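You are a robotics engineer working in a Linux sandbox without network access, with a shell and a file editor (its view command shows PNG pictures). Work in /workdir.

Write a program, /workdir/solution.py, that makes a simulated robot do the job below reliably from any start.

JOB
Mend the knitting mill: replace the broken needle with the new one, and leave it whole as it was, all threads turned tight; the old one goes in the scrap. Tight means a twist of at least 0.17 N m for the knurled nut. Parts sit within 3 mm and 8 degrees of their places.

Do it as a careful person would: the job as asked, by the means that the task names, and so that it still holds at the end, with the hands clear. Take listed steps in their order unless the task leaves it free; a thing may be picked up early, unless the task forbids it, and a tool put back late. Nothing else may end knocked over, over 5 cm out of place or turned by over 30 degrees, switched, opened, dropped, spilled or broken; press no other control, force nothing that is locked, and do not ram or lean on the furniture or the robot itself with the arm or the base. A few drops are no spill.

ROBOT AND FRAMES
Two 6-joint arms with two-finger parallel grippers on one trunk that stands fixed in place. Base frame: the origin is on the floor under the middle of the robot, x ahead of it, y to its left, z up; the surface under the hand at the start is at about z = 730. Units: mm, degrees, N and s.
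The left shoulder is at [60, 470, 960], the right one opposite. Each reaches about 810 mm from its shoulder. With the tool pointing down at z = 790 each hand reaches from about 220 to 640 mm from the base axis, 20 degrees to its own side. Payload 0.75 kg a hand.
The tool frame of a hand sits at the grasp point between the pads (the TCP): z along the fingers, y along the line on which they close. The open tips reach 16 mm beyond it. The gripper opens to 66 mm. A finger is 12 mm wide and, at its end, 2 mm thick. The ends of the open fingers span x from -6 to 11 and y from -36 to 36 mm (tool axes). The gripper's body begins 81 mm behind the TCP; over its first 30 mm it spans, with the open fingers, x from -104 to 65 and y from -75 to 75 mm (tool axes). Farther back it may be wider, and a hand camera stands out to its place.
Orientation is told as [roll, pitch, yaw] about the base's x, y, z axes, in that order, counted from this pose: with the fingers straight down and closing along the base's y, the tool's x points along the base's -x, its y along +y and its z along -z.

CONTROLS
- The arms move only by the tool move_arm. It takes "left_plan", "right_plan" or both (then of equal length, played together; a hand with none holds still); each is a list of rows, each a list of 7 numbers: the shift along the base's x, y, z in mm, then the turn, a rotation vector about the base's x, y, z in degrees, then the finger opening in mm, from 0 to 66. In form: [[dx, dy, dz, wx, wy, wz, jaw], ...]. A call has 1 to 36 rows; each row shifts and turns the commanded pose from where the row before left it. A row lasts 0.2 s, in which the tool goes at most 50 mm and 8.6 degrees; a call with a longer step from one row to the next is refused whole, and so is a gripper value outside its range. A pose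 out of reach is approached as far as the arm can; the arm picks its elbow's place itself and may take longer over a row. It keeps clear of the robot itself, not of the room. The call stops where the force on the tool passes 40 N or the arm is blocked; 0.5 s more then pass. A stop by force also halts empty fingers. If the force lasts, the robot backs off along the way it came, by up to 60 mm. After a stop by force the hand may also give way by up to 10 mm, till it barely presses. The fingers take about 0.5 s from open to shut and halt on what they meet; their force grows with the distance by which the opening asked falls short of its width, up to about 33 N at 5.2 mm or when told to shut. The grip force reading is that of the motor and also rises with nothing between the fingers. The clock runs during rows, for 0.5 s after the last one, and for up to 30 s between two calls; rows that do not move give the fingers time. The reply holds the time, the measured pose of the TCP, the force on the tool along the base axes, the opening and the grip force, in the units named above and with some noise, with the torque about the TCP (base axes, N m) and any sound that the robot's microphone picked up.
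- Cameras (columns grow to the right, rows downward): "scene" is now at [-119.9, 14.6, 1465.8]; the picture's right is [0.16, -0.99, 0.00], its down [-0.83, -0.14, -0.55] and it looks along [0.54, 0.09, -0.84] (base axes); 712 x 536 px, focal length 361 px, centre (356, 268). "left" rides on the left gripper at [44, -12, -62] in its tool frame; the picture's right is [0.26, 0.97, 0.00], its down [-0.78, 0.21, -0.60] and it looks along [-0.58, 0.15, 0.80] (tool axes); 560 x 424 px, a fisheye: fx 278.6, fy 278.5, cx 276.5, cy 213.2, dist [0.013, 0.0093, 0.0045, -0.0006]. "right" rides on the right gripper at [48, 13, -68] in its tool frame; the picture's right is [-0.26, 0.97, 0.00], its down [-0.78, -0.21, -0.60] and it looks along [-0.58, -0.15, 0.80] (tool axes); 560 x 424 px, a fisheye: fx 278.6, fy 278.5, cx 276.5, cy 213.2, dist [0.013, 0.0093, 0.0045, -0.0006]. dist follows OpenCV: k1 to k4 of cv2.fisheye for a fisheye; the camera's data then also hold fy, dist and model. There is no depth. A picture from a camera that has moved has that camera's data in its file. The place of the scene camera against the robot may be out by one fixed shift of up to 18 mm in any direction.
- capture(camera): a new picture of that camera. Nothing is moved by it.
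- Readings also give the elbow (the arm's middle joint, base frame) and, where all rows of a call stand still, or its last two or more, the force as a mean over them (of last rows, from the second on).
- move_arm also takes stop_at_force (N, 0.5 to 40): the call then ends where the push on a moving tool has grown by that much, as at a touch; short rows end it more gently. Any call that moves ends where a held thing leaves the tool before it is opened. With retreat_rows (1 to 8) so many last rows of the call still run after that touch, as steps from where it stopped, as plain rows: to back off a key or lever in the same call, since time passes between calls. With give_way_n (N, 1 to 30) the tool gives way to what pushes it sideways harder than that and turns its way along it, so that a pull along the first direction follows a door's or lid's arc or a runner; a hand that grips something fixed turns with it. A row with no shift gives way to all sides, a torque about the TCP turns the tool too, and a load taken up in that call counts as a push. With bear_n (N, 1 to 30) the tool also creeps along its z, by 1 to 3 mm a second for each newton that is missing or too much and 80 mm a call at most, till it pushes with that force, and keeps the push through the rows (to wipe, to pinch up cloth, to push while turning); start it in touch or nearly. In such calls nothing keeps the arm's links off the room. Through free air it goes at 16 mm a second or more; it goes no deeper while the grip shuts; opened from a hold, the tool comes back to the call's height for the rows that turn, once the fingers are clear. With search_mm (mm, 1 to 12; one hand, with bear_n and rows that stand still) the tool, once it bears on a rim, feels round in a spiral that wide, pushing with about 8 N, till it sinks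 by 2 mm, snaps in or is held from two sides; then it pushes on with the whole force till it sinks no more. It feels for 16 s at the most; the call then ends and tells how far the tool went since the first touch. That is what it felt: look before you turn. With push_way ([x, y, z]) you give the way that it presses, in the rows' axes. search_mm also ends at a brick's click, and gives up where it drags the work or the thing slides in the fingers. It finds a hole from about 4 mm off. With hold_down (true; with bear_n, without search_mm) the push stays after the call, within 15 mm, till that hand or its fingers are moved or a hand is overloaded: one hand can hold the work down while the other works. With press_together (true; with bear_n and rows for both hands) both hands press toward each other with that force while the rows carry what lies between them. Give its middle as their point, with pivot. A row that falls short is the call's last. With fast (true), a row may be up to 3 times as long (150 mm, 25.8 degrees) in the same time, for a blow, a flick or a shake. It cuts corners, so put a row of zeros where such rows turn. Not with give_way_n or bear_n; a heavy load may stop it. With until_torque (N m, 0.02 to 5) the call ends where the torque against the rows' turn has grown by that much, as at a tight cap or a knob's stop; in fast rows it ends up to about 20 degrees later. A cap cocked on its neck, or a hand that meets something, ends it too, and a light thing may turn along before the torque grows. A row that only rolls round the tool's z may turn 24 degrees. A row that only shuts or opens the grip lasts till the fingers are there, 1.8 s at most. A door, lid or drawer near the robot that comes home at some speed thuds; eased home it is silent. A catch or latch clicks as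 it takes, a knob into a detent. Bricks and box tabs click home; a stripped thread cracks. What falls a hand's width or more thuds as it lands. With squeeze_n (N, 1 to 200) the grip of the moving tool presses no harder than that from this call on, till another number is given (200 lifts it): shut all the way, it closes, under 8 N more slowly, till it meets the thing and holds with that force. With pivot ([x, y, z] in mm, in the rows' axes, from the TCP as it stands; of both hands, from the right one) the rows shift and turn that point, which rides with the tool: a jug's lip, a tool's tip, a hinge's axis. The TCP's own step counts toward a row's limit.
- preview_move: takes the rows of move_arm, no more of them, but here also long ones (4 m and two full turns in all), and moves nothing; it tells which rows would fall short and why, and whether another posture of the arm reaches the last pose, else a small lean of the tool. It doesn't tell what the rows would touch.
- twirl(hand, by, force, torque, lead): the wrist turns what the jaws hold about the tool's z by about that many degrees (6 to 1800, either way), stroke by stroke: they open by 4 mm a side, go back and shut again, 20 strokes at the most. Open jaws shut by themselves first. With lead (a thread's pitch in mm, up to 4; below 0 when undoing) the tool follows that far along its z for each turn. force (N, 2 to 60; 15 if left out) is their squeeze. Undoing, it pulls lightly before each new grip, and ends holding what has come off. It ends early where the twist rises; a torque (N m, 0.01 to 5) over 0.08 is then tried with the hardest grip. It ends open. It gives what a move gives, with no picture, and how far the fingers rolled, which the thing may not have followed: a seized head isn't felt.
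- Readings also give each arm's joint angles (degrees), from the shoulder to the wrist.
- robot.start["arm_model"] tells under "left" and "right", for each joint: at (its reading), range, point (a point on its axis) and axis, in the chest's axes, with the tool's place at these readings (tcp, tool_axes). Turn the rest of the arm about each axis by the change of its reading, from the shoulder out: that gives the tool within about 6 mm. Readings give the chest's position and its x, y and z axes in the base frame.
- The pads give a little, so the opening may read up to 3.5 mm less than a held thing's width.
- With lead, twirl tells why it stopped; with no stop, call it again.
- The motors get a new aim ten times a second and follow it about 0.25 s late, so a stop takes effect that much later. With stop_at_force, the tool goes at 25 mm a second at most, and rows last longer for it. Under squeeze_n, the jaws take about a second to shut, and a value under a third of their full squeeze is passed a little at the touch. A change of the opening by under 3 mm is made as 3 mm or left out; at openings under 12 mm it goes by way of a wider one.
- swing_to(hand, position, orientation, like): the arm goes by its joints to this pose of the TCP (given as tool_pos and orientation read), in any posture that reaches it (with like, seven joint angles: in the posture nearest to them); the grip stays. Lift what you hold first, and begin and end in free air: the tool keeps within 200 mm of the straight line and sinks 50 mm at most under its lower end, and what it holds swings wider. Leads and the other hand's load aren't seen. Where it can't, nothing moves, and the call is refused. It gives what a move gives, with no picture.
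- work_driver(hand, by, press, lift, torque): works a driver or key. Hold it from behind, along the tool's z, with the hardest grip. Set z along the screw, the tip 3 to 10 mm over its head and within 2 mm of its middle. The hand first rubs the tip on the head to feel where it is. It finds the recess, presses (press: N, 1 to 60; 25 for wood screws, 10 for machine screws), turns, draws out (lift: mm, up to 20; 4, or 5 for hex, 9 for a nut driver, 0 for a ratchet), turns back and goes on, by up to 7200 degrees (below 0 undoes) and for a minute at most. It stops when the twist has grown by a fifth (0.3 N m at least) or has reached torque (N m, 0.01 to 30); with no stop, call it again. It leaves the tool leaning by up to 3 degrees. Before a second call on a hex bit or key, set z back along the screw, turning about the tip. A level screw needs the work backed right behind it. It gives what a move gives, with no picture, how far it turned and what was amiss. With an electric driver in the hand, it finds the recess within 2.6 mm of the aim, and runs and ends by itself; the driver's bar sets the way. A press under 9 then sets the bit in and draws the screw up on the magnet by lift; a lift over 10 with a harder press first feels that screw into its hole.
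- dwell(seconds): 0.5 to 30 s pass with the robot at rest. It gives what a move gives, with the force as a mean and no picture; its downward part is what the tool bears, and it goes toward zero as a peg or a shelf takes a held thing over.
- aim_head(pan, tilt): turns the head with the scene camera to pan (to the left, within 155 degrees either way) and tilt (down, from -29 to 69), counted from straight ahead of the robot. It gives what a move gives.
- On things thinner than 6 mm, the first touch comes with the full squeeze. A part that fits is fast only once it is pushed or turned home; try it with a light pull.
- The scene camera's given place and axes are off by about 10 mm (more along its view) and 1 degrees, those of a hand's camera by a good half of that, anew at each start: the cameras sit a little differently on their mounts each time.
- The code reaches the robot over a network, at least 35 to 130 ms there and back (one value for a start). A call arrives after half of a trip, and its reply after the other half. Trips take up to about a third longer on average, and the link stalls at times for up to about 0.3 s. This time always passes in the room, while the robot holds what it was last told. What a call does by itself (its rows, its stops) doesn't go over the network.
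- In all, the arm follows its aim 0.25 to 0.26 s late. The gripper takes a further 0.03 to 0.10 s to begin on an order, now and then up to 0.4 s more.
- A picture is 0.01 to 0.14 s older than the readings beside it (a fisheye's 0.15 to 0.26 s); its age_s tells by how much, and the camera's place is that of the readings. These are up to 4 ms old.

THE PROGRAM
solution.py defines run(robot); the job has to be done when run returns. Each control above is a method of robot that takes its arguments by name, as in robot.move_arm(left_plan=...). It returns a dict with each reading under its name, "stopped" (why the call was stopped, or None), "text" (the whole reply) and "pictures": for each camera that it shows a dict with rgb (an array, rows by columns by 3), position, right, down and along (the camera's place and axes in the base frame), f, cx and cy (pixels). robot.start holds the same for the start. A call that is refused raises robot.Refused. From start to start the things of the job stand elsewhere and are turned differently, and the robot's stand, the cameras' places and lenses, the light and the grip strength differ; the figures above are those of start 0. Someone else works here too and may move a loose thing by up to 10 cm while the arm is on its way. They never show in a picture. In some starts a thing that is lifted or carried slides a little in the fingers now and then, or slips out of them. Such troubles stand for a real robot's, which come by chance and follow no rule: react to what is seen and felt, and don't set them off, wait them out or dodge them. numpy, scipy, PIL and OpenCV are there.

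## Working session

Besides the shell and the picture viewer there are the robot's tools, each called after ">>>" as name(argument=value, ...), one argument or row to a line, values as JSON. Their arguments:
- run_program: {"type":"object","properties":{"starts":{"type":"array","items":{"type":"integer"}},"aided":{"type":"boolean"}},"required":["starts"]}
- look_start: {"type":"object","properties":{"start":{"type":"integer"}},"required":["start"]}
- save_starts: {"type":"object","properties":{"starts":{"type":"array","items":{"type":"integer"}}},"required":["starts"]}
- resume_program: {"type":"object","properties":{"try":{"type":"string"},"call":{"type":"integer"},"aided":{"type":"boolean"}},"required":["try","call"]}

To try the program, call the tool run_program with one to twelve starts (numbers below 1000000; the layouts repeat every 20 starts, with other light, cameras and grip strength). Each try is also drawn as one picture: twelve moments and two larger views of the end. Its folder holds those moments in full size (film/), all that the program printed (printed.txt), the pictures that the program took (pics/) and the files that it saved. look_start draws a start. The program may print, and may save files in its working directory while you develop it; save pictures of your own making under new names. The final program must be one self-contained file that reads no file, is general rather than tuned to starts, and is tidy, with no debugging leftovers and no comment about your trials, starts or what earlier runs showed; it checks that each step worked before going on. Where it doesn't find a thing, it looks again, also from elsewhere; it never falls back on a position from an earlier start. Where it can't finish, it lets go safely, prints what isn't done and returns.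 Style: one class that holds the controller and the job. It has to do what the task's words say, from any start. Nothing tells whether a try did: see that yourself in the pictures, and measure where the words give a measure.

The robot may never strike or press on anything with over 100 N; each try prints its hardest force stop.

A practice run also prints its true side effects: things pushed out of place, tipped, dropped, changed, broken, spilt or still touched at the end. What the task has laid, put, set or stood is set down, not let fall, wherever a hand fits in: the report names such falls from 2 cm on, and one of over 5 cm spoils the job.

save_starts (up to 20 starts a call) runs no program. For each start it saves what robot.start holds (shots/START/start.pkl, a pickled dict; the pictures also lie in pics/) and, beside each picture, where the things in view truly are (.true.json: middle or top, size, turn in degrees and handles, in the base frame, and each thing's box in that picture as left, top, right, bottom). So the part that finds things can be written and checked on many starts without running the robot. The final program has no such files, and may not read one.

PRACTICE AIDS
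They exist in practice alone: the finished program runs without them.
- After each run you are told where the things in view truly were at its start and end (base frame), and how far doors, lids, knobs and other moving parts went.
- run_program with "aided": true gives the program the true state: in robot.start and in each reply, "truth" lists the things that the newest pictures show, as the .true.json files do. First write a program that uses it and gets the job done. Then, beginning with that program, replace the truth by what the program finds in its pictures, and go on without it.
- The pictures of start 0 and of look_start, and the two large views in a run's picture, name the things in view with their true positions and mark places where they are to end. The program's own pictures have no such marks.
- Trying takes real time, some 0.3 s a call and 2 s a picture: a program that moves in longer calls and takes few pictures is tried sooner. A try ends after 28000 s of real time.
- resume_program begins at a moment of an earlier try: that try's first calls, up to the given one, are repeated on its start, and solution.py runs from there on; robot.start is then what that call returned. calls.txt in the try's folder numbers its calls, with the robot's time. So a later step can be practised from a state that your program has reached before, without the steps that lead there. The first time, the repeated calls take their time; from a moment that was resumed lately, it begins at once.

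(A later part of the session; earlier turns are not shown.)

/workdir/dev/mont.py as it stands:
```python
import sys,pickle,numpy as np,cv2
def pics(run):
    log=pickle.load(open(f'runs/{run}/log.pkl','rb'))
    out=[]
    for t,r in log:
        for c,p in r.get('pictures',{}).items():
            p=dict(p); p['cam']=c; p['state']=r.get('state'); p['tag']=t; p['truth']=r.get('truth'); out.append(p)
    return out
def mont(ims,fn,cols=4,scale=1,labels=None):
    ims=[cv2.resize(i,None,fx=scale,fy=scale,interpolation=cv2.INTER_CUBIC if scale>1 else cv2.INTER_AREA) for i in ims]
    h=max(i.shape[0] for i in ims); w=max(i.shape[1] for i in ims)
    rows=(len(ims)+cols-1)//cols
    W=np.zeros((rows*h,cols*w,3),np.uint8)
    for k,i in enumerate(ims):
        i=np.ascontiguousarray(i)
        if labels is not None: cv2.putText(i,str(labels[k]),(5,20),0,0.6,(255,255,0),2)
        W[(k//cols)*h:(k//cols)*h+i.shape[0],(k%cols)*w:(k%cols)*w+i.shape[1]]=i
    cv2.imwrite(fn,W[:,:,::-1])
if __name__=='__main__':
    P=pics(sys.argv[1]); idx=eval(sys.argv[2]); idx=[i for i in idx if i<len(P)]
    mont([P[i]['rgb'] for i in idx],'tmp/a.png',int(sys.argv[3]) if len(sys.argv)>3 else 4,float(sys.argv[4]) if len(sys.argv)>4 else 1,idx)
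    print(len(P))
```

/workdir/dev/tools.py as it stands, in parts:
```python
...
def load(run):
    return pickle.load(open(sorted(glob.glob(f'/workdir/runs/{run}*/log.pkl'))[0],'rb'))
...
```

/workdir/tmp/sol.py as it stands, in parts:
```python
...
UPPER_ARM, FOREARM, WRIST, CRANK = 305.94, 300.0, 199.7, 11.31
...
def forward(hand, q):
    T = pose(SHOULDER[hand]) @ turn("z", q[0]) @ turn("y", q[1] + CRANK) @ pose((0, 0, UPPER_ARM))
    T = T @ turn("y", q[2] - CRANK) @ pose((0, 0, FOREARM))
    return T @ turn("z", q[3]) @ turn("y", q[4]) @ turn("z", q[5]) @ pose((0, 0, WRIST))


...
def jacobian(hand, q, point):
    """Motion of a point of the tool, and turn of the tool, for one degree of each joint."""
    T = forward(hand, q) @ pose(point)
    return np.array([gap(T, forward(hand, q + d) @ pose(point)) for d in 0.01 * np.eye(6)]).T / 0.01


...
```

```bash
cd /workdir && for s in 1 3 8; do echo "== $s"; sed -n '/mark do_up_nut right/,$p' runs/030_start$s/notes.txt | cut -c1-250; done
```

```text
== 1
513 1418 == mark do_up_nut right nut t 876.2
513 1418 grip left guide [  0.   0.  54.   0. -24.   0.] [-43.  45.  65. -23.  59.  67.]
516 1427 pic 75 left mill True 0.68 0.54 [-3.5 -1.3  0.6  0.   0.2 -0. ]
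522 1431   reach grip False 6 [ 4.   6.1 12.7] [ 2.2 -1.   0.2 -0.1 -0.2  0.3]
527 1441   draw -0.0 [ 0.2  0.3  5.4  0.2  0.  -0. ] [9.3, -8.8, -5.5] 14.8
528 1445   draw -0.0 [-0.5  0.9 15.5  0.2  0.1  0.1] [0.7, 0.0, -9.2] 14.8
529 1446   draw -0.0 [-1.5  0.4 20.   0.3  0.3  0.1] [-1.2, 1.0, -7.9] 14.8
532 1455 pic 76 left mill True 0.71 0.78 [ 1.5 -0.6  0.8 -0.1 -0.2  0.5]
532 1455 pic 76 left guide True 0.97 0.83 [ 1.2 -0.2  0.4 -0.3 -1.5 -0.5]
534 1458 pic 77 left mill True 0.7 0.74 [ 0.  -0.1  0.  -0.  -0.   0. ]
534 1458 pic 77 left guide True 0.97 0.81 [ 0.  0.  0.  0. -0. -0.]
536 1460 sink guide (15, 2, 20) [ 0.2  0.7 24.4 -0.1  0.1  0.1]
537 1462   sink 0.0 [-0.  -0.6 19.5 -0.2 -0.1  0.1] [-2.8, 4.7, 3.0]
538 1464   sink 0.0 [-0.1 -0.1 17.2 -0.1  0.   0.1] [-5.7, 7.7, 4.3]
539 1467   sink 0.0 [ 0.7 -0.5 16.6 -0.1 -0.2  0.1] [-2.1, 3.4, 6.1]
540 1470   sink 2.0 [ 0.8 -0.5 16.6 -0.1 -0.2  0.1] [1.8, -1.5, 11.5]
542 1474 pic 78 left mill True 0.72 0.77 [ 0.1  0.  -0.  -0.  -0.   0. ]
542 1474 pic 78 left guide True 0.97 0.82 [-0.  0.  0.  0. -0. -0.]
547 1480 sink guide (15, 2, 20) [-0.5 -0.6 24.2  0.2  0.  -0.1]
548 1482   sink 0.0 [-0.5  0.2 17.8  0.1 -0.1 -0.2] [2.5, -3.7, 5.1]
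549 1484   sink 0.0 [ 0.3  0.3 16.9 -0.1 -0.4 -0.3] [1.8, -1.4, 5.5]
550 1488   sink 2.0 [ 0.8  0.7 10.3 -0.4  0.3  0.3] [-2.6, 6.2, 2.2]
550 1488 sink guide (1, 2, 20) [ 0.8  0.7 10.3 -0.4  0.3  0.3]
551 1492   sink 0.0 [ 0.7  0.5  3.2 -0.1  0.3  0.2] [2.7, -3.4, 5.5]
552 1496   sink 0.0 [ 1.   0.   0.4 -0.   0.2  0. ] [-1.5, 2.2, 6.5]
556 1505 pic 79 left mill True 0.79 0.8 [ 0.1  0.2  0.1 -0.  -0.  -0. ]
556 1505 pic 79 left guide True 0.96 0.96 [ 0.2  0.1  0.8 -0.1 -0.4 -0.1]
556 1505     true yarn guide [417.0, 30.0, 826.0] -100.0 0 [795.0, 857.0]
556 1505 == mark fit_guide guide t 941.7
558 1508 pic 80 left mill True 0.76 0.8 [-0.2  0.3 -0.2  0.1 -0.  -0.1]
562 1513   press left 0 [ 99.7  -0.8 128.8] [3.8, -4.6, 8.5]
563 1516   ! move_arm ['t: 951.8', 'heard: snap']
563 1516   press left 8 [100.2   0.3 126.6] [15.5, -16.6, 25.9]
564 1519   ! move_arm ['t: 952.8', 'stops so far: 1, the hardest at 40 N', 'stopped in row 3 (left hand): the force on the tool passed its limit at 40 N (the readings are from after the stop); the commanded pose is now the measured one']
564 1519   press left 14 [100.    1.1 127.1] [-1.5, 2.8, 2.9]
565 1522   ! move_arm ['t: 954.0', 'stops so far: 2, the hardest at 45 N', 'stopped in row 3 (left hand): the force on the tool passed its limit at 45 N (the readings are from after the stop); the commanded pose is now the measured one']
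565 1522   press left 20 [ 99.3   1.6 127.6] [-5.1, 6.2, -1.6]
566 1526   ! move_arm ['t: 955.2', 'stops so far: 3, the hardest at 45 N', 'stopped in row 4 (left hand): the force on the tool passed its limit at 44 N (the readings are from after the stop); the commanded pose is now the measured one']
566 1526   press left 25 [ 96.2   4.2 127.7] [-6.1, 6.4, -1.4]
567 1529   ! move_arm ['t: 956.4', 'stops so far: 4, the hardest at 47 N', 'stopped in row 4 (left hand): the force on the tool passed its limit at 47 N (the readings are from after the stop); the commanded pose is now the measured one']
567 1529   press left 30 [ 89.   10.  124.7] [-6.2, 7.6, -2.2]
572 1538 pic 81 left mill True 0.83 0.85 [-0.1  0.6  0.5 -0.1 -0.1  0.1]
572 1538 pic 81 left guide True 1.0 0.89 [-0.   0.1 -1.6  0.1 -0.1 -0.2]
572 1538     true yarn guide [416.0, 30.0, 825.0] -99.0 0 [794.0, 856.0]
572 1538 == mark press_guide guide t 967.4
== 3
468 1476 == mark do_up_nut right nut t 825.0
468 1476 grip left guide [  0.   0.  54.   0.  -0. 180.] [-55.  47.  57.  -0.  76.   0.]
471 1484 pic 72 left mill True 0.76 0.66 [-0.7  1.  -0.3  0.1  0.  -0.2]
475 1493   draw -0.0 [-0.4  0.2  6.4  0.3  0.2  0. ] [8.4, -12.8, -4.2] 14.8
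476 1495   draw -0.0 [-0.7  0.6 16.3  0.2  0.1 -0. ] [-0.8, 3.5, -8.5] 14.8
477 1496   draw -0.0 [-0.8  0.4 20.2  0.2  0.1 -0. ] [-2.0, 2.7, -8.5] 14.8
480 1503 pic 73 left mill True 0.84 0.67 [-0.6  0.5  0.2 -0.   0.  -0.1]
480 1504 pic 73 left guide True 0.84 0.95 [-1.1 -1.5  0.2 -1.5  0.8 -0.2]
482 1506 pic 74 left mill True 0.79 0.63 [-0.   0.2 -0.2  0.   0.  -0. ]
482 1506 pic 74 left guide True 0.77 0.88 [-0.  -0.  -0.1  0.  -0.1 -0. ]
485 1510 sink guide (15, 2, 20) [ 0.3  0.1 22.4 -0.1 -0.1 -0.2]
486 1512   sink 0.0 [ 0.1  1.  17.1  0.3 -0.   0.3] [-1.0, 3.4, 4.4]
487 1516   sink 0.0 [ 0.1  0.5 16.2  0.2 -0.   0.3] [-6.8, 12.5, 3.3]
488 1520   sink 2.0 [-0.   0.3  9.6  0.2 -0.1  0.1] [5.2, -6.9, 5.8]
488 1520 sink guide (1, 2, 20) [-0.   0.3  9.6  0.2 -0.1  0.1]
489 1524   sink 0.0 [0.2 0.3 4.5 0.3 0.1 0.1] [-1.1, 1.4, 4.0]
490 1527   sink 0.0 [ 0.2 -0.1  2.3  0.1  0.  -0.1] [15.2, -21.7, 0.1]
491 1531   sink 0.0 [ 0.3 -0.4  0.2 -0.   0.  -0.1] [4.8, -5.6, 5.8]
495 1539 pic 75 left mill True 0.81 0.75 [ 0.   0.2  0.3  0.   0.  -0. ]
495 1539 pic 75 left guide True 0.95 1.16 [0.5 1.  1.2 0.7 0.5 0.2]
495 1539     true yarn guide [363.0, 4.0, 826.0] -57.0 0 [795.0, 857.0]
495 1539 == mark fit_guide guide t 865.9
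497 1544 pic 76 left mill True 0.8 0.75 [ 0.3 -1.   0.6 -0.2 -0.   0.1]
499 1547   press left 0 [ 98.4  -1.3 128.1] [5.1, -6.6, 10.6]
500 1551   ! move_arm ['t: 876.4', 'heard: snap']
500 1551   press left 8 [102.6  -0.3 125. ] [13.2, -14.8, 24.9]
501 1554   press left 14 [113.7   0.4 120.3] [17.5, -13.3, 29.6]
502 1558   ! move_arm ['t: 878.5', 'stops so far: 1, the hardest at 40 N', 'stopped in row 3 (left hand): the force on the tool passed its limit at 40 N (the readings are from after the stop); the commanded pose is now the measured one']
502 1558   press left 20 [129.2   6.1 115.1] [-6.0, 10.7, 2.8]
503 1565   press left 25 [118.8  40.2  50.3] [3.9, -3.0, 5.8]
504 1572   press left 30 [107.7  73.5   2.1] [11.0, -12.3, 20.3]
509 1591 pic 77 left mill False 0.09 0.03 [-0.  0. -0. -0. -0.  0.]
509 1591 TROUBLE Trouble("the guide isn't home") ['press_guide']
509 1591 == mark trouble t 894.1
511 1596 pic 78 scene mill False 0.15 0.07 [ 0. -0. -0. -0. -0.  0.]
511 1597 pic 78 scene spot mill True [ 286. -114.  730.   -0.   -0.   75.]
511 1597 pic 78 scene tray True 0.77 0.89 [ 2.1 -0.2 -0.2  0.  -0.   0.5]
511 1597 pic 78 scene stand True 0.87 1.04 [-0.4 -0.3  0.  -0.   0.   0. ]
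513 1602 pic 79 right mill True 0.78 0.79 [ 0.4 -1.4 -0.6 -0.  -0.   0.6]
513 1602 pic 79 right guide True 0.78 0.9 [ 0.3  0.3 -1.7 -0.4  0.3  0.6]
513 1602 == mark recovered t 906.1
516 1612 pic 80 left mill True 0.74 0.68 [ 1.2  0.5 -1.5  0.1 -0.2 -0. ]
519 1616   press left 0 [ 99.   -1.1 127.6] [6.5, -11.3, 12.9]
520 1620   press left 8 [106.9  -1.7 123.8] [3.9, -5.2, 27.3]
521 1626   press left 14 [123.9  -2.1 115.4] [-1.4, 12.1, 33.5]
522 1636   press left 20 [151.2  18.3  50. ] [-1.6, 2.0, 1.3]
523 1640   press left 25 [170.8  37.9   5. ] [1.4, -3.7, 22.9]
524 1645   ! move_arm ['t: 926.7', 'stops so far: 2, the hardest at 68 N', 'stopped in row 3 (left hand): the force on the tool passed its limit at 68 N (the readings are from after the stop); the commanded pose is now the measured one']
524 1645   press left 30 [169.4  36.3   2.6] [-3.5, 5.9, 2.3]
528 1656 pic 81 right mill False 0.46 0.4 [-0.  0.  0. -0.  0.  0.]
528 1656 TROUBLE Trouble("the guide isn't home") ['press_guide']
528 1656 == mark trouble t 938.0
530 1659 pic 82 scene mill True 0.61 0.47 [ -6.2 -20.4  -0.4  -0.1  -0.   -0.4]
530 1659 pic 82 scene tray True 0.75 0.88 [ 0.1 -0.1 -0.2  0.  -0.  -0. ]
530 1659 pic 82 scene stand True 0.8 1.03 [-0.1  0.  -0.1  0.  -0.   0. ]
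532 1664 pic 83 right mill True 0.83 0.89 [ 0.4  0.1  0.6 -0.1 -0.1 30. ]
532 1664 pic 83 right guide True 0.89 1.02 [ 0.1 -0.  -0.5 -0.1  0.1  0.2]
532 1664 == mark recovered t 948.3
536 1672 pic 84 left mill True 0.74 0.72 [ 0.7 -0.4 -0.  -0.  -0.   0.1]
539 1675   press left 0 [ 98.9   0.  127.2] [7.1, -12.9, 14.9]
540 1678   press left 8 [104.2   0.2 124.4] [4.7, -9.0, 29.2]
541 1682   ! move_arm ['t: 965.8', 'stops so far: 3, the hardest at 68 N', 'stopped in row 3 (left hand): the force on the tool passed its limit at 48 N (the readings are from after the stop); the commanded pose is now the measured one']
541 1682   press left 14 [110.6  -0.7 123.2] [-0.9, 4.4, 1.3]
542 1685   ! move_arm ['t: 967.1', 'stops so far: 4, the hardest at 68 N', 'stopped in row 4 (left hand): the force on the tool passed its limit at 51 N (the readings are from after the stop); the commanded pose is now the measured one']
542 1685   press left 20 [125.9  -1.1 115.9] [-1.2, 2.5, 4.2]
543 1691   ! move_arm ['t: 968.2', 'stops so far: 5, the hardest at 68 N', 'stopped in row 4 (left hand): the force on the tool passed its limit at 50 N (the readings are from after the stop); the commanded pose is now the measured one']
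543 1691   press left 25 [144.1   0.6  92. ] [-2.5, 3.0, -7.0]
544 1695   press left 30 [183.8   6.4  38. ] [2.6, -6.2, 4.3]
549 1703 pic 85 right mill True 0.81 0.81 [-29.1   0.6   0.1   0.    0.    1.8]
549 1703 pic 85 right guide True 0.93 1.01 [-0.1  0.5  1.8  0.5 -0.3 -0.4]
549 1703     true yarn guide [286.0, -77.0, 825.0] 16.0 0 [794.0, 856.0]
549 1703 == mark press_guide guide t 981.6
== 8
448 1418 == mark do_up_nut right nut t 836.8
448 1418 grip left guide [  0.   0.  54.   0.  -0. 180.] [-50.  50.  51.  -0.  79.  20.]
451 1428 pic 72 left mill True 0.76 0.69 [ 0.3  0.8 -1.2  0.1  0.  -0.2]
455 1436   draw -0.0 [ 0.2 -0.   5.7  0.3  0.1 -0.3] [3.0, -3.3, -7.4] 14.7
456 1439   draw -0.0 [-0.5 -0.  16.4  0.1 -0.2  0.2] [-1.5, 3.6, -8.7] 14.7
457 1440   draw -0.0 [-0.4  0.1 21.3  0.2 -0.1  0.1] [-3.0, 2.0, -9.5] 14.7
460 1447 pic 73 left mill True 0.83 0.44 [-0.7  0.5  0.2 -0.  -0.  -0.1]
460 1447 pic 73 left guide True 0.71 0.76 [-0.7 -0.3  0.4 -0.1  0.4  0.1]
462 1450 pic 74 left mill True 0.88 0.44 [ 0.2 -0.1  0.  -0.  -0.  -0. ]
462 1450 pic 74 left guide True 0.79 0.79 [-0.   0.  -0.   0.1  0.  -0. ]
464 1453 sink guide (15, 2, 20) [-0.1 -0.3 24.8  0.  -0.1  0. ]
465 1454   sink 0.0 [-0.1 -0.  18.7 -0.1 -0.1 -0.1] [5.3, -6.5, 5.0]
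466 1456   sink 0.0 [-0.3  0.2 15.1 -0.2  0.1 -0. ] [-8.8, 9.4, 1.3]
466 1456 sink guide (1, 2, 20) [-0.3  0.2 15.1 -0.2  0.1 -0. ]
467 1459   sink 0.0 [-0.3 -0.2 10.2 -0.1  0.1 -0.1] [3.8, -5.5, 5.9]
468 1463   sink 0.0 [ 0.  -0.3  6.  -0.1  0.1 -0.1] [2.6, -3.1, 6.1]
469 1466   sink 0.0 [-0.1 -0.5  4.2  0.   0.1 -0. ] [3.6, -3.6, 6.2]
470 1470   sink 0.0 [ 0.1 -0.4  3.4  0.   0.1 -0. ] [3.5, -3.1, 7.3]
471 1473   sink 2.0 [-0.2 -0.4  0.2 -0.1  0.1 -0.1] [3.4, -3.3, 8.5]
475 1483 pic 75 left mill True 0.81 0.68 [ 0.2 -0.4  0.1 -0.1 -0.  -0. ]
475 1483 pic 75 left guide True 0.9 1.17 [ 0.5 -0.3  3.3 -0.2  0.9 -0.2]
475 1483 TROUBLE Trouble("the guide doesn't sit in its place") ['fit_guide', 'seat']
475 1483 == mark trouble t 883.9
479 1490 pic 76 scene mill True 0.89 0.79 [-0.2  0.4 -0.5 -0.1 -0.2 -0.1]
479 1491 pic 76 scene tray True 0.87 1.0 [ 0.1 -0.2 -0.3 -0.   0.  -0. ]
479 1491 pic 76 scene stand True 0.93 1.01 [ 0.8 -0.2 -0.5  0.  -0.1  0. ]
481 1495 pic 77 left mill True 0.86 0.82 [ 0.2  0.1  0.2 -0.  -0.   0. ]
481 1495 pic 77 left guide True 0.99 1.02 [-0.   0.1 -2.7  0.3 -1.2  0.1]
481 1495 == mark recovered t 900.8
481 1495 grip left guide [  0.   0.  54.   0. -16.   0.] [-56.  46.  60.  17.  70. -80.]
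483 1498 pic 78 left mill True 0.81 0.82 [ 0.   0.3 -0.1 -0.  -0.  -0. ]
488 1509   draw -0.0 [-0.7 -0.1  4.7  0.1  0.1 -0.1] [12.2, -15.9, -5.0] 14.9
489 1513   draw -0.0 [-0.9  0.6 13.5  0.1  0.   0.1] [0.6, 2.5, -10.1] 14.9
490 1515   draw -0.0 [-1.   0.1 20.1  0.1  0.1 -0.1] [-2.6, 1.9, -8.4] 14.9
493 1519 pic 79 left mill True 0.82 0.81 [-0.   0.   0.3 -0.  -0.  -0. ]
493 1519 pic 79 left guide True 0.66 0.62 [-0.2 -0.1  0.3  0.   0.  -0.1]
495 1522 pic 80 left mill True 0.79 0.77 [ 0.1 -0.  -0.1 -0.  -0.   0. ]
495 1522 pic 80 left guide True 0.71 0.62 [-0.  -0.   0.1 -0.  -0.  -0. ]
495 1522 sink guide (15, 2, 20) [ 0.5 -0.2 25.6  0.   0.1  0.1]
496 1524   sink 0.0 [ 0.4 -0.7 20.7  0.   0.1  0.2] [-1.8, 1.4, 5.6]
497 1525   sink 0.0 [-0.1 -1.8 17.4 -0.2  0.1  0.1] [2.8, -2.1, 4.6]
498 1528   sink 0.0 [ 0.1 -1.6 16.9 -0.2 -0.3 -0.1] [3.0, -5.1, -3.0]
499 1531   sink 2.0 [-0.  -1.7 16.5 -0.3  0.1  0.1] [-11.2, 19.0, 8.8]
501 1535 pic 81 left mill True 0.79 0.82 [ 0.1  0.1 -0.1 -0.  -0.  -0. ]
501 1535 pic 81 left guide True 0.67 0.56 [ 0. -0.  0.  0. -0. -0.]
503 1537 sink guide (15, 2, 20) [ 0.3 -0.4 24.6 -0.1 -0.   0. ]
504 1540   sink 0.0 [-1.1  0.1 16.9 -0.2 -0.  -0.3] [-11.9, 17.8, 3.3]
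505 1543   sink 0.0 [-0.3 -0.8 12.9 -0.2 -0.1 -0.1] [-4.0, 6.4, 5.1]
505 1543 sink guide (1, 2, 20) [-0.3 -0.8 12.9 -0.2 -0.1 -0.1]
506 1547   sink 0.0 [-0.3 -0.9  4.2 -0.  -0.1 -0.3] [4.5, -5.9, 5.9]
507 1551   sink 0.0 [-0.4 -0.9  0.1 -0.4 -0.1  0. ] [6.0, -9.5, 9.6]
511 1561 pic 82 left mill True 0.78 0.79 [-0.  -0.2 -0.1 -0.   0.  -0. ]
511 1562 pic 82 left guide True 0.94 0.96 [-0.2 -0.7  1.1  0.  -0.  -0.3]
511 1562     true yarn guide [399.0, 32.0, 826.0] -71.0 0 [795.0, 857.0]
511 1562 == mark fit_guide guide t 939.2
513 1566 pic 83 left mill True 0.81 0.77 [ 0.3 -0.1 -0.   0.  -0.  -0.1]
516 1570   press left 0 [ 97.6  -1.2 129.7] [6.4, -6.0, 13.9]
517 1573   ! move_arm ['t: 949.8', 'heard: snap']
517 1573   press left 8 [ 99.6   0.9 127.5] [14.4, -13.3, 25.9]
518 1577   ! move_arm ['t: 950.8', 'stops so far: 1, the hardest at 40 N', 'stopped in row 3 (left hand): the force on the tool passed its limit at 40 N (the readings are from after the stop); the commanded pose is now the measured one']
518 1577   press left 14 [ 99.6   1.3 127.9] [-8.0, 8.7, 2.1]
519 1580   ! move_arm ['t: 952.0', 'stops so far: 2, the hardest at 44 N', 'stopped in row 3 (left hand): the force on the tool passed its limit at 44 N (the readings are from after the stop); the commanded pose is now the measured one']
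519 1580   press left 20 [ 99.1   3.5 128.4] [-5.4, 5.7, 0.7]
520 1584   ! move_arm ['t: 953.3', 'stops so far: 3, the hardest at 44 N', 'stopped in row 4 (left hand): the force on the tool passed its limit at 42 N (the readings are from after the stop); the commanded pose is now the measured one']
520 1584   press left 25 [100.9   7.  128.6] [-5.4, 6.9, -0.2]
521 1588   ! move_arm ['t: 954.5', 'stops so far: 4, the hardest at 45 N', 'stopped in row 3 (left hand): the force on the tool passed its limit at 45 N (the readings are from after the stop); the commanded pose is now the measured one']
521 1588   press left 30 [ 99.8  14.6 126. ] [-5.5, 6.1, 2.0]
526 1599 pic 84 left mill True 0.9 0.87 [ 4.9 -4.8 -0.1  0.1  0.   6.4]
526 1599 pic 84 left guide True 0.91 1.05 [ 0.  -0.  -0.3  0.1 -0.1 -0.1]
526 1599     true yarn guide [402.0, 38.0, 825.0] -64.0 0 [794.0, 856.0]
526 1599 == mark press_guide guide t 966.8
```

```bash
cd /workdir && for s in 1 2 3 4 5 7 8 12 13 19; do echo "== $s"; sed -n '/mark fit_guide/,$p' runs/030_start$s/notes.txt | grep "press \|heard" | head -4 | cut -c10-100; done; echo HELPER; for s in 1 2 3 4 5 7 8 10 12 13 17 19; do echo "== $s"; sed -n '1,/mark turn_guide/p' runs/030_start$s/notes.txt | grep "press \|heard\|draw\|!\|TROUBLE" | head -16 | cut -c10-130; done
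```

```text
== 1
  press left 0 [ 99.7  -0.8 128.8] [3.8, -4.6, 8.5]
  ! move_arm ['t: 951.8', 'heard: snap']
  press left 8 [100.2   0.3 126.6] [15.5, -16.6, 25.9]
  press left 14 [100.    1.1 127.1] [-1.5, 2.8, 2.9]
== 2
  press right 0 [100.5   1.6 126.7] [8.6, 13.9, 13.4]
  press right 8 [101.9   1.2 125.6] [8.1, 12.6, 23.7]
  press right 14 [102.9   1.4 127. ] [-4.4, -7.6, 2.9]
  press right 20 [101.3   2.  127.5] [-1.0, 0.1, 6.1]
== 3
  press left 0 [ 98.4  -1.3 128.1] [5.1, -6.6, 10.6]
  ! move_arm ['t: 876.4', 'heard: snap']
  press left 8 [102.6  -0.3 125. ] [13.2, -14.8, 24.9]
  press left 14 [113.7   0.4 120.3] [17.5, -13.3, 29.6]
== 4
  press right 0 [ 98.    0.2 126.9] [4.3, 5.6, 9.1]
  press right 8 [ 97.6  -0.1 125.6] [11.9, 10.7, 25.3]
  ! move_arm ['t: 861.5', 'heard: snap', 'stops so far: 1, the hardest at 40 N', 'stopped i
  press right 14 [ 98.   -0.2 126. ] [0.7, -0.9, 0.1]
== 5
  press right 0 [ 99.2   1.4 128.3] [9.7, 13.3, 12.5]
  press right 8 [101.5  -0.8 126. ] [5.9, 6.0, 22.7]
  ! move_arm ['t: 945.4', 'heard: snap', 'stops so far: 1, the hardest at 40 N', 'stopped i
  press right 14 [103.2  -1.9 126.7] [-6.6, -8.9, 2.4]
== 7
  press right 0 [ 99.1   0.  127.1] [5.7, 5.0, 8.5]
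  ! move_arm ['t: 858.4', 'heard: snap']
  press right 8 [ 99.6  -1.2 125. ] [-3.2, -3.2, 20.2]
  press right 14 [100.9  -2.2 125.9] [-0.2, -1.1, 1.9]
== 8
  press left 0 [ 97.6  -1.2 129.7] [6.4, -6.0, 13.9]
  ! move_arm ['t: 949.8', 'heard: snap']
  press left 8 [ 99.6   0.9 127.5] [14.4, -13.3, 25.9]
  press left 14 [ 99.6   1.3 127.9] [-8.0, 8.7, 2.1]
== 12
  press left 0 [ 99.1  -0.9 127.3] [8.7, -10.9, 12.4]
  ! move_arm ['t: 859.9', 'heard: snap']
  press left 8 [ 99.6  -0.2 125.3] [15.0, -15.1, 27.7]
  press left 14 [101.3   1.3 126.3] [-3.4, 4.2, 2.3]
== 13
  press left 0 [ 99.   -1.1 128.3] [5.3, -6.3, 10.0]
  press left 8 [ 99.2  -0.1 126.8] [9.8, -8.9, 24.1]
  ! move_arm ['t: 928.9', 'heard: snap', 'stops so far: 1, the hardest at 40 N', 'stopped i
  press left 14 [100.1   1.3 127.1] [-2.4, 3.7, 0.0]
== 19
  press left 0 [ 99.8  -1.4 130. ] [8.5, -7.4, 11.4]
  press left 8 [ 98.7  -1.1 129.3] [9.4, -7.2, 23.6]
  ! move_arm ['t: 993.4', 'heard: snap', 'stops so far: 1, the hardest at 40 N', 'stopped i
  press left 14 [ 97.3  -1.9 129.2] [-7.8, 8.2, -1.9]
HELPER
== 1
  press right 0 [ 59.4 -34.1  95.1] [-9.8, -8.3, 7.9]
  press right 11 [ 59.4 -34.7  94.6] [2.0, 5.7, 26.0]
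  ! move_arm ['t: 73.0', 'heard: pop']
  draw -0.0 [-0.3  0.1  5.8  0.2  0.  -0. ] [5.4, -7.5, -6.6] 14.8
  draw -0.0 [-0.5  0.6 16.8  0.1  0.2  0. ] [-1.4, 0.7, -7.9] 14.8
  draw -0.0 [-0.3  0.4 21.4  0.1  0.1 -0.1] [-1.8, 1.7, -9.4] 14.8
== 2
  press right 0 [ 36.8 -59.9  94.1] [1.8, -0.2, 8.4]
  press right 11 [ 36.7 -60.1  93.6] [8.7, 9.5, 26.0]
  ! move_arm ['t: 70.8', 'heard: pop']
  draw -0.0 [ 0.1 -0.   4.8  0.3 -0.2  0.1] [0.3, 0.7, -7.5] 14.9
  draw -0.0 [ 0.4 -0.1 15.   0.1  0.   0.1] [13.1, -19.6, -3.4] 14.9
  draw -0.0 [ 0.6 -0.2 18.8 -0.  -0.1  0.2] [0.6, -1.3, -8.0] 14.9
  draw -0.0 [ 0.2  0.  22.2 -0.1 -0.1  0.2] [0.3, -2.3, -8.8] 14.9
== 3
  press right 0 [ 51.  -48.8  95.1] [-5.1, -3.3, 5.7]
  press right 11 [ 49.6 -49.8  94.3] [-0.4, -1.1, 28.3]
  draw -0.0 [-0.3  0.2  0.5  0.1 -0.1  0. ] [-4.2, 6.9, -14.8] 14.8
  ! move_arm ['t: 72.1', 'heard: pop']
  draw -2.0 [-0.1 -0.2  8.7 -0.   0.2  0.1] [-5.3, 3.7, -8.5] 14.8
  draw -0.0 [ 0.5  0.1 18.4 -0.  -0.3  0.1] [-0.3, 0.0, -7.5] 14.8
  draw -0.0 [ 1.2  0.6 24.6  0.2 -0.1  0.2] [-4.2, 5.0, -7.8] 14.8
== 4
  press left 0 [29.6 61.  95.4] [-8.6, 10.6, 7.1]
  press left 11 [28.  63.6 94.9] [-1.8, 2.5, 28.3]
  ! move_arm ['t: 67.6', 'heard: pop']
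  draw -0.0 [ 0.1 -0.4  4.8  0.1  0.  -0. ] [-1.0, -0.1, -7.9] 14.7
  draw -0.0 [ 0.  -0.4 15.3 -0.1  0.1 -0.1] [1.3, -0.6, -7.2] 14.7
  draw -0.0 [-0.1 -0.7 19.  -0.2  0.2  0. ] [-0.4, -0.2, -8.0] 14.7
  draw -0.0 [ 0.1 -0.7 22.3 -0.2  0.2  0. ] [0.3, -0.6, -8.3] 14.7
== 5
  press left 0 [29.9 60.9 94.7] [2.9, -0.9, 5.8]
  press left 11 [29.4 62.  94.9] [9.5, -8.0, 27.5]
  ! move_arm ['t: 72.4', 'heard: pop']
  draw -0.0 [-0.3 -0.4  6.2 -0.4 -0.  -0.2] [-5.2, -6.2, -9.3] 14.8
  draw -0.0 [-0.1 -0.2 16.4 -0.3  0.1 -0.1] [13.7, 17.2, -4.0] 14.8
  draw -0.0 [ 1.7  1.4 27.6  0.4 -0.4 -0. ] [-6.6, -6.5, -7.3] 14.8
== 7
  press left 0 [30.1 61.8 95.6] [-8.6, 7.0, 7.5]
  press left 11 [30.8 64.6 94.3] [2.8, 1.9, 29.8]
  ! move_arm ['t: 69.1', 'heard: pop']
  draw -0.0 [-0.9 -0.8  3.7 -0.3  0.7 -0.2] [-4.7, -5.2, -8.0] 14.9
  draw -0.0 [-0.7 -0.3  9.9 -0.4  0.4 -0.1] [5.1, 3.3, -8.2] 14.9
  draw -0.0 [-0.5  0.7 19.2  0.1  0.1  0. ] [0.9, -0.7, -8.8] 14.9
  draw -0.0 [ 0.4  0.6 22.8 -0.  -0.   0.2] [-0.1, -0.8, -8.0] 14.9
== 8
  press right 0 [ 50.8 -49.7  94.8] [-11.1, -8.8, 8.0]
  press right 11 [ 51.3 -52.   94.4] [12.6, 11.7, 27.6]
  ! move_arm ['t: 74.7', 'heard: pop']
  draw -0.0 [-0.3 -0.4  4.9  0.2  0.1 -0. ] [-2.6, 1.3, -6.7] 14.7
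  draw -0.0 [ 0.   0.5 14.1  0.2  0.   0.1] [-1.5, -1.3, -8.6] 14.7
  draw -0.0 [ 1.2  1.1 20.7  0.3  0.3  0.1] [-3.2, 3.2, -8.3] 14.7
== 10
  press right 0 [ 60.  -34.9  95. ] [-10.2, -6.1, 8.3]
  press right 11 [ 59.5 -35.8  94.1] [3.1, 7.6, 24.7]
  ! move_arm ['t: 68.2', 'heard: pop']
  draw -0.0 [-0.4 -0.1  4.4  0.2  0.3 -0. ] [11.1, -16.2, -5.9] 14.8
  draw -0.0 [-0.1  0.4 13.1  0.1  0.2  0.2] [-0.3, 0.3, -8.0] 14.8
  draw -0.0 [ 0.3  0.3 18.6  0.2  0.2  0.2] [-3.1, 3.9, -8.1] 14.8
  draw -0.0 [-0.9  0.3 21.5  0.2  0.1 -0.2] [17.5, -23.3, -3.4] 14.8
== 12
  press right 0 [ 59.9 -34.3  94.9] [-10.1, -7.5, 8.3]
  press right 11 [ 59.6 -34.9  94.2] [0.3, 4.8, 25.5]
  ! move_arm ['t: 70.9', 'heard: pop']
  draw -0.0 [ 0.1 -0.   6.   0.2  0.   0.3] [-0.9, 3.0, -6.8] 14.8
  draw -0.0 [ 0.6 -0.  15.8  0.2 -0.1  0.2] [2.7, -3.9, -7.5] 14.8
  draw -0.0 [-0.1  0.4 19.9  0.1 -0.1  0.3] [2.2, -2.8, -7.3] 14.8
  draw -0.0 [-0.5  0.6 22.4  0.2  0.   0.2] [-0.8, 0.7, -8.0] 14.8
== 13
  press right 0 [ 60.3 -34.1  95. ] [-8.6, -9.7, 8.1]
  press right 11 [ 60.5 -34.8  94.4] [7.4, 9.6, 23.2]
  draw -0.0 [-0.1  0.2 -0.   0.1 -0.  -0.1] [4.4, -4.1, -7.2] 14.8
  ! move_arm ['t: 76.1', 'heard: pop']
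  draw -2.0 [ 0.5 -0.4  6.   0.1 -0.1 -0.1] [6.3, -9.6, -7.5] 14.8
  draw -0.0 [-0.6 -0.1 16.8  0.2  0.1 -0.1] [-0.6, 2.1, -8.1] 14.8
  draw -0.0 [-1.6  0.3 20.1  0.2  0.4 -0. ] [-1.1, 2.5, -9.2] 14.8
== 17
  press left 0 [30.1 62.  94.8] [1.8, -5.8, 5.2]
  ! move_arm ['t: 60.2', 'stops so far: 1, the hardest at 40 N', 'stopped in row 4 (left hand): the force on the tool pas
  press left 11 [28.9 62.9 96.8] [-3.1, 9.2, 0.9]
  draw -0.0 [-0.9 -1.1  1.  -0.4  0.2 -0.1] [1.2, -1.8, -10.1] 14.8
  draw -2.0 [-1.2 -1.1  1.6 -0.4  0.3 -0. ] [1.8, 0.3, -12.9] 14.8
  draw -4.0 [-2.3  0.1  2.7 -0.1  0.7  0.3] [-0.5, -0.7, -16.2] 14.8
  draw -6.0 [-2.6  1.4  4.2 -0.1  0.8  0.5] [-2.5, -0.5, -20.3] 14.8
  draw -8.0 [-3.3  1.5  8.1 -0.3  1.3  0.2] [-0.7, 2.6, -26.3] 14.8
  draw -0.0 [-4.6 -1.6  8.5 -0.5  1.4 -0.4] [15.0, 9.3, -14.8] 14.8
  draw -2.0 [-5.2 -2.1  9.  -0.7  1.5 -0.4] [1.6, 2.8, -20.1] 14.8
  draw -4.0 [-5.7 -2.2  9.6 -0.7  1.6 -0.4] [0.8, 2.2, -22.9] 14.8
  draw -6.0 [-5.2 -1.9 10.1 -0.7  1.6 -0.2] [-0.7, 0.7, -25.7] 14.8
  draw 0 [ 1.5 -0.2  2.6  0.3 -0.4  0.2] [-1.0, -0.9, 4.1] 14.8
  ! move_arm ['t: 88.3', 'stops so far: 2, the hardest at 45 N', 'stopped in row 4 (left hand): the force on the tool pas
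  press left 20 [33.1 70.3 94.8] [2.6, -5.4, 1.8]
  draw -0.0 [-1.  -1.4  0.6 -0.4  0.3 -0.5] [-3.0, -0.6, -17.7] 14.8
== 19
  press right 0 [ 60.3 -32.7  95.1] [-10.7, -10.3, 6.5]
  press right 11 [ 59.9 -33.2  94.5] [0.1, 2.9, 25.8]
  ! move_arm ['t: 68.8', 'heard: pop']
  draw -0.0 [ 0.2  0.2  4.3  0.1  0.3 -0.1] [-1.9, 2.4, -7.5] 14.8
  draw -0.0 [-0.8  0.1 14.2  0.2  0.2 -0. ] [0.9, 1.3, -8.2] 14.8
  draw -0.0 [-1.1  0.4 19.5  0.3  0.1  0.1] [-0.4, 0.8, -7.4] 14.8
  draw -0.0 [-1.3  0.5 23.1  0.3  0.1 -0.2] [-0.9, -0.5, -8.2] 14.8
```

```bash
cd /workdir && sed -n '/mark fit_guide/,$p' runs/030_start2/notes.txt | cut -c1-220; cat > dev/t40.py <<'E'
import sys; sys.path.insert(0,'dev')
from tools import *
for s in (1,2,3,4,5,7,8,12,13,19):
    log=load(f'030_start{s}/' ) if 0 else pickle.load(open(f'/workdir/runs/030_start{s}/log.pkl','rb'))
    n0=[m[1] for m in log['marks'] if m[0]=='fit_guide guide'][0]
    mv=[m for m in log['moves'] if m['n']>n0 and m['k'].get('push') in (0,8,14)][:3]
    T=forward(mv[0]['hand'],mv[0]['q'])
    print(s,mv[0]['hand'],'q',mv[0]['q'].round(0),'z',T[:3,2].round(2))
    for m in mv: print('     ',m['k'],'cmd-q',(m['cmd']-m['q']).round(2),'q-want',(m['q']-m['want']).round(2),m['way'])
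E
python dev/t40.py
```

```text
460 1405 == mark fit_guide guide t 820.8
462 1408 pic 76 right mill True 0.9 0.94 [-0.  -0.1 -0.  -0.  -0.   0. ]
464 1411   press right 0 [100.5   1.6 126.7] [8.6, 13.9, 13.4]
465 1414   press right 8 [101.9   1.2 125.6] [8.1, 12.6, 23.7]
466 1418   ! move_arm ['t: 828.2', 'stops so far: 1, the hardest at 40 N', 'stopped in row 3 (right hand): the force on the tool passed its limit at 40 N (the readings are from after the stop); the commanded pose is now 
466 1418   press right 14 [102.9   1.4 127. ] [-4.4, -7.6, 2.9]
467 1422   ! move_arm ['t: 829.4', 'stops so far: 2, the hardest at 44 N', 'stopped in row 4 (right hand): the force on the tool passed its limit at 44 N (the readings are from after the stop); the commanded pose is now 
467 1422   press right 20 [101.3   2.  127.5] [-1.0, 0.1, 6.1]
468 1427   ! move_arm ['t: 831.0', 'stops so far: 3, the hardest at 48 N', 'stopped in row 4 (right hand): the force on the tool passed its limit at 48 N (the readings are from after the stop); the commanded pose is now 
468 1427   press right 25 [ 97.4   0.6 128.1] [-1.8, -3.6, 0.9]
469 1431   ! move_arm ['t: 832.2', 'stops so far: 4, the hardest at 49 N', 'stopped in row 3 (right hand): the force on the tool passed its limit at 49 N (the readings are from after the stop); the commanded pose is now 
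469 1431   press right 30 [ 95.7   0.8 127.7] [1.1, 2.9, 2.7]
474 1443 pic 77 right mill True 0.83 0.81 [-0.5  0.3 -0.1 -0.   0.   0. ]
474 1443 pic 77 right guide True 0.93 0.93 [-0.1 -0.1  0.6 -0.3 -0.2 -0.2]
474 1443     true yarn guide [339.0, -31.0, 826.0] -45.0 0 [795.0, 857.0]
474 1443 == mark press_guide guide t 843.8
1 left q [-49.  37.  72.  -0.  52.   4.] z [ 0.21 -0.25 -0.95]
      {'push': 0} cmd-q [-0.24 -0.29  0.78  0.15 -0.62 -0.21] q-want [ 0.03 -0.16 -0.22  0.06 -0.09  0.01] [-1.  1.  1.  1. -1. -1.]
      {'push': 8} cmd-q [-0.3   2.05  1.48  0.11  0.91 -0.3 ] q-want [ 0.07 -0.24  0.55  0.16 -0.62  0.06] [-1.  1.  1.  1. -1. -1.]
      {'push': 14} cmd-q [0. 0. 0. 0. 0. 0.] q-want [ 0.02 -0.39  0.23  0.11  0.06 -0.05] [-1.  1.  1.  1. -1. -1.]
2 right q [59. 39. 69. -4. 66.  2.] z [ 0.12  0.07 -0.99]
      {'push': 0} cmd-q [-0.03 -0.22  0.39  0.13 -0.03 -0.17] q-want [ 0.14 -0.05 -0.33 -0.06 -0.27  0.04] [ 1.  1.  1.  1. -1. -1.]
      {'push': 8} cmd-q [ 0.13  2.04  1.1   0.2   0.6  -0.09] q-want [-0.03 -0.27  0.34 -0.13 -0.68 -0.01] [ 1.  1.  1.  1. -1. -1.]
      {'push': 14} cmd-q [0. 0. 0. 0. 0. 0.] q-want [-0.04 -0.31 -0.09  0.1  -0.01 -0.07] [ 1.  1.  1.  1. -1. -1.]
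3 left q [-56.  41.  64.  -1.  67.  -0.] z [ 0.06 -0.13 -0.99]
      {'push': 0} cmd-q [-0.23 -0.05 -0.03  0.1  -0.02 -0.25] q-want [ 0.06 -0.29 -0.17 -0.07  0.02  0.  ] [-1.  1.  1.  1. -1. -1.]
      {'push': 8} cmd-q [-0.38  1.85  0.81 -0.58  0.43 -0.14] q-want [ 0.21 -0.06  0.34  0.61 -0.17 -0.02] [-1.  1.  1.  1. -1. -1.]
      {'push': 14} cmd-q [-1.03  3.35  1.66 -0.91  0.99 -0.12] q-want [ 0.85 -0.01  0.56  0.83 -0.64 -0.08] [-1.  1.  1.  1. -1. -1.]
4 right q [46. 30. 83.  1. 62.  0.] z [ 0.05  0.08 -1.  ]
      {'push': 0} cmd-q [ 0.08  0.07 -0.14 -0.08 -0.19  0.04] q-want [ 0.02 -0.35  0.09 -0.   -0.    0.14] [ 1.  1.  1. -1. -1.  1.]
      {'push': 8} cmd-q [ 0.11  1.8   1.06 -0.05  0.08  0.27] q-want [-0.02 -0.22  0.24  0.01 -0.12 -0.03] [ 1.  1.  1. -1. -1.  1.]
      {'push': 14} cmd-q [0. 0. 0. 0. 0. 0.] q-want [ 0.01 -0.44  0.29 -0.12 -0.35  0.05] [ 1.  1.  1. -1. -1.  1.]
5 right q [52. 40. 66. -0. 67.  2.] z [ 0.08  0.1  -0.99]
      {'push': 0} cmd-q [ 0.   -0.37  0.63 -0.04 -0.53 -0.01] q-want [-0.05 -0.06 -0.63  0.05  0.41 -0.02] [-1.  1.  1. -1. -1. -1.]
      {'push': 8} cmd-q [0.25 1.74 1.11 0.1  0.21 0.19] q-want [-0.31 -0.13  0.29 -0.07 -0.16 -0.28] [-1.  1.  1. -1. -1. -1.]
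      {'push': 14} cmd-q [0. 0. 0. 0. 0. 0.] q-want [-0.08 -0.41  0.22 -0.32 -0.1   0.05] [-1.  1.  1. -1. -1. -1.]
7 right q [44. 43. 60.  0. 71. -2.] z [ 0.07  0.08 -0.99]
      {'push': 0} cmd-q [ 0.21 -0.2   0.22  0.03 -0.28  0.12] q-want [-0.04 -0.2  -0.14 -0.12  0.07  0.13] [ 1.  1.  1. -1. -1.  1.]
      {'push': 8} cmd-q [0.21 2.03 0.85 0.13 0.52 0.09] q-want [-0.04 -0.3   0.59 -0.21 -0.5   0.12] [ 1.  1.  1. -1. -1.  1.]
      {'push': 14} cmd-q [0. 0. 0. 0. 0. 0.] q-want [-0.06 -0.48  0.34 -0.31 -0.27  0.14] [ 1.  1.  1. -1. -1.  1.]
8 left q [-51.  33.  80.   2.  48.  -0.] z [ 0.22 -0.25 -0.94]
      {'push': 0} cmd-q [-0.02 -0.    0.33 -0.42 -0.41  0.42] q-want [-0.18 -0.4  -0.    0.36 -0.07 -0.63] [-1.  1.  1. -1. -1. -1.]
      {'push': 8} cmd-q [-0.4   1.93  1.5  -0.35  0.5  -0.31] q-want [ 0.19 -0.23  0.43  0.29 -0.21  0.07] [-1.  1.  1. -1. -1. -1.]
      {'push': 14} cmd-q [0. 0. 0. 0. 0. 0.] q-want [-0.   -0.32  0.1   0.05  0.13 -0.13] [-1.  1.  1. -1. -1. -1.]
12 left q [-51.  40.  65.  -1.  67.  -3.] z [ 0.08 -0.12 -0.99]
      {'push': 0} cmd-q [-0.11 -0.05  0.2  -0.15 -0.12 -0.18] q-want [ 0.05 -0.16 -0.24 -0.04  0.03  0.11] [-1.  1.  1. -1. -1. -1.]
      {'push': 8} cmd-q [-0.13  2.2   0.72 -0.25  0.75 -0.17] q-want [ 0.04 -0.3   0.57  0.12 -0.55  0.01] [-1.  1.  1. -1. -1. -1.]
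      {'push': 14} cmd-q [0. 0. 0. 0. 0. 0.] q-want [ 0.16 -0.45  0.24  0.23 -0.08 -0.03] [-1.  1.  1. -1. -1. -1.]
13 left q [-50.  37.  71.   4.  68.  -3.] z [ 0.09 -0.02 -1.  ]
      {'push': 0} cmd-q [ 0.14 -0.22  0.5  -0.07 -0.44 -0.05] q-want [-0.03 -0.16 -0.47  0.06  0.34  0.06] [ 1.  1.  1. -1. -1. -1.]
      {'push': 8} cmd-q [ 0.12  1.76  1.25 -0.28  0.07  0.14] q-want [ 0.01 -0.15  0.18  0.22 -0.02 -0.09] [ 1.  1.  1. -1. -1. -1.]
      {'push': 14} cmd-q [0. 0. 0. 0. 0. 0.] q-want [ 0.09 -0.29  0.08  0.23  0.13 -0.11] [ 1.  1.  1. -1. -1. -1.]
19 left q [-46.  41.  66.   2.  56.   1.] z [ 0.23 -0.2  -0.95]
      {'push': 0} cmd-q [-0.05 -0.16  0.41 -0.19 -0.    0.17] q-want [-0.1  -0.28 -0.18  0.12 -0.21 -0.03] [-1.  1.  1. -1. -1.  1.]
      {'push': 8} cmd-q [-0.11  2.18  1.46 -0.16  0.69  0.15] q-want [-0.05 -0.27  0.22  0.11  0.15 -0.01] [-1.  1.  1. -1. -1.  1.]
      {'push': 14} cmd-q [0. 0. 0. 0. 0. 0.] q-want [-0.09 -0.21 -0.05 -0.09  0.46 -0.03] [-1.  1.  1. -1. -1.  1.]
```

```bash
cd /workdir && cat > dev/t41.py <<'E'
import sys; sys.path.insert(0,'dev')
from tools import *
E=[];TAU=[];P=[];W=[];Q=[]
for s in (1,2,3,4,5,7,8,12,13,19):
    log=pickle.load(open(f'/workdir/runs/030_start{s}/log.pkl','rb'))
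    rep={c[0]:c[3] for c in log['calls']}
    n0=[m[1] for m in log['marks'] if m[0]=='fit_guide guide'][0]
    for m in log['moves']:
        r=rep[m['n']]; h=m['hand']
        if r['stopped'] or 'out of reach' in r['text'] or m['n']>n0+6: continue
        J=jacobian(h,m['q'],np.zeros(3)); J[:3]*=0.18/np.pi
        w=np.r_[r[h+'_contact_force'],r[h+'_moment']]
        E.append(m['cmd']-m['q']); TAU.append(-J.T@w); P.append(m['k'].get('push') or 0); W.append(w); Q.append(m['q'])
E,TAU,P,W,Q=map(np.array,(E,TAU,P,W,Q))
load=np.sin(np.radians(Q[:,1]+CRANK))+np.sin(np.radians(Q[:,1]+Q[:,2]))
for j in range(6):
    A=np.c_[E[:,j],np.ones(len(E)),load]; c=np.linalg.lstsq(A,TAU[:,j],rcond=None)[0]
    print(j,c,'res',(TAU[:,j]-A@c).std().round(2),'tau sd',TAU[:,j].std().round(2))
    A=np.c_[E,np.ones(len(E)),load]; c=np.linalg.lstsq(A,TAU[:,j],rcond=None)[0]; print('    all',c,(TAU[:,j]-A@c).std().round(2))
for i in np.flatnonzero(P>=8)[:14]: print(P[i],E[i],TAU[i],W[i])
E
python dev/t41.py
```

```text
0 [ 1.22 -0.11  0.06] res 0.52 tau sd 0.55
    all [ 1.18 -0.04 -0.02 -0.13 -0.07 -0.03 -0.11  0.03] 0.51
1 [1.74 1.56 0.3 ] res 2.23 tau sd 3.07
    all [ 0.06  1.57  4.05 -0.36  1.58 -0.39  0.74  1.55] 1.36
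2 [ 5.33  2.63 -0.51] res 2.43 tau sd 3.65
    all [ 0.16 -0.34  7.02 -0.61  4.09 -0.62  2.28 -0.14] 2.12
3 [0.66 0.01 0.01] res 0.27 tau sd 0.32
    all [ 0.56  0.01 -0.01  0.8  -0.01  0.28 -0.02  0.03] 0.23
4 [ 0.36  2.04 -1.24] res 2.2 tau sd 2.23
    all [ 0.3  -1.01  3.57  0.08  2.81 -0.34  0.96 -0.58] 1.21
5 [ 0.05  0.01 -0.  ] res 0.05 tau sd 0.05
    all [-0.01  0.    0.    0.08  0.    0.08  0.    0.  ] 0.04
11.0 [ 0.03  3.04  1.37 -3.09 -1.92 -0.64] [-1.01 15.5  10.39 -3.02 -4.75 -0.28] [ 2.    5.7  26.    0.95  0.18 -0.05]
11.0 [-0.31  2.61  1.77 -1.97 -0.1  -0.57] [ 0.33 13.35 12.34 -2.27  1.28 -0.34] [ 8.7   9.5  26.    0.35  0.69  0.09]
8.0 [ 0.13  2.04  1.1   0.2   0.6  -0.09] [ 0.14 14.38 11.82  0.25  3.67 -0.1 ] [ 8.1  12.6  23.7   0.17  0.12 -0.07]
11.0 [-0.01  2.84  1.23 -2.19 -1.25 -0.16] [ 0.12 14.32  8.5  -2.18 -2.86 -0.03] [-0.4  -1.1  28.3   0.31  0.07  0.07]
8.0 [-0.38  1.85  0.81 -0.58  0.43 -0.14] [-1.38 15.03 12.69 -0.39  3.93 -0.02] [ 13.2  -14.8   24.9    0.55   0.38  -0.03]
14.0 [-1.03  3.35  1.66 -0.91  0.99 -0.12] [-3.7  18.14 14.88 -1.24  4.6   0.05] [ 17.5  -13.3   29.6    0.35   0.19   0.06]
11.0 [-0.21  3.16  1.64  2.38 -1.93  0.46] [ 0.51 16.7   9.06  2.58 -4.31  0.17] [-1.8   2.5  28.3  -0.79  0.37 -0.2 ]
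8.0 [ 0.11  1.8   1.06 -0.05  0.08  0.27] [ 0.52 13.38 12.03  0.11  3.16  0.03] [11.9  10.7  25.3  -0.37  0.32  0.04]
11.0 [-0.17  3.06  1.94  2.08 -1.27  1.06] [-1.51 15.71 12.84  3.28 -1.76  0.04] [ 9.5  -8.   27.5  -0.61  0.47 -0.47]
8.0 [0.25 1.74 1.11 0.1  0.21 0.19] [ 0.54 13.21  9.41  0.09  2.17 -0.05] [ 5.9   6.   22.7   0.02  0.11 -0.04]
11.0 [-0.42  3.24  1.26  3.11 -1.85  1.15] [-1.56 16.68  9.61  3.11 -4.23  0.49] [ 2.8   1.9  29.8  -0.69  0.72 -0.38]
8.0 [0.21 2.03 0.85 0.13 0.52 0.09] [-0.01 11.18  5.36 -0.02 -0.23  0.04] [-3.2  -3.2  20.2   0.17 -0.14  0.04]
11.0 [-0.17  3.09  1.16 -3.3  -0.67  1.55] [ 1.36 17.4  15.04 -3.06 -0.39  0.24] [12.6  11.7  27.6   0.27  0.08  0.49]
8.0 [-0.4   1.93  1.5  -0.35  0.5  -0.31] [-1.47 15.7  14.39 -0.46  4.94  0.04] [ 14.4  -13.3   25.9    0.27   0.34   0.02]
```

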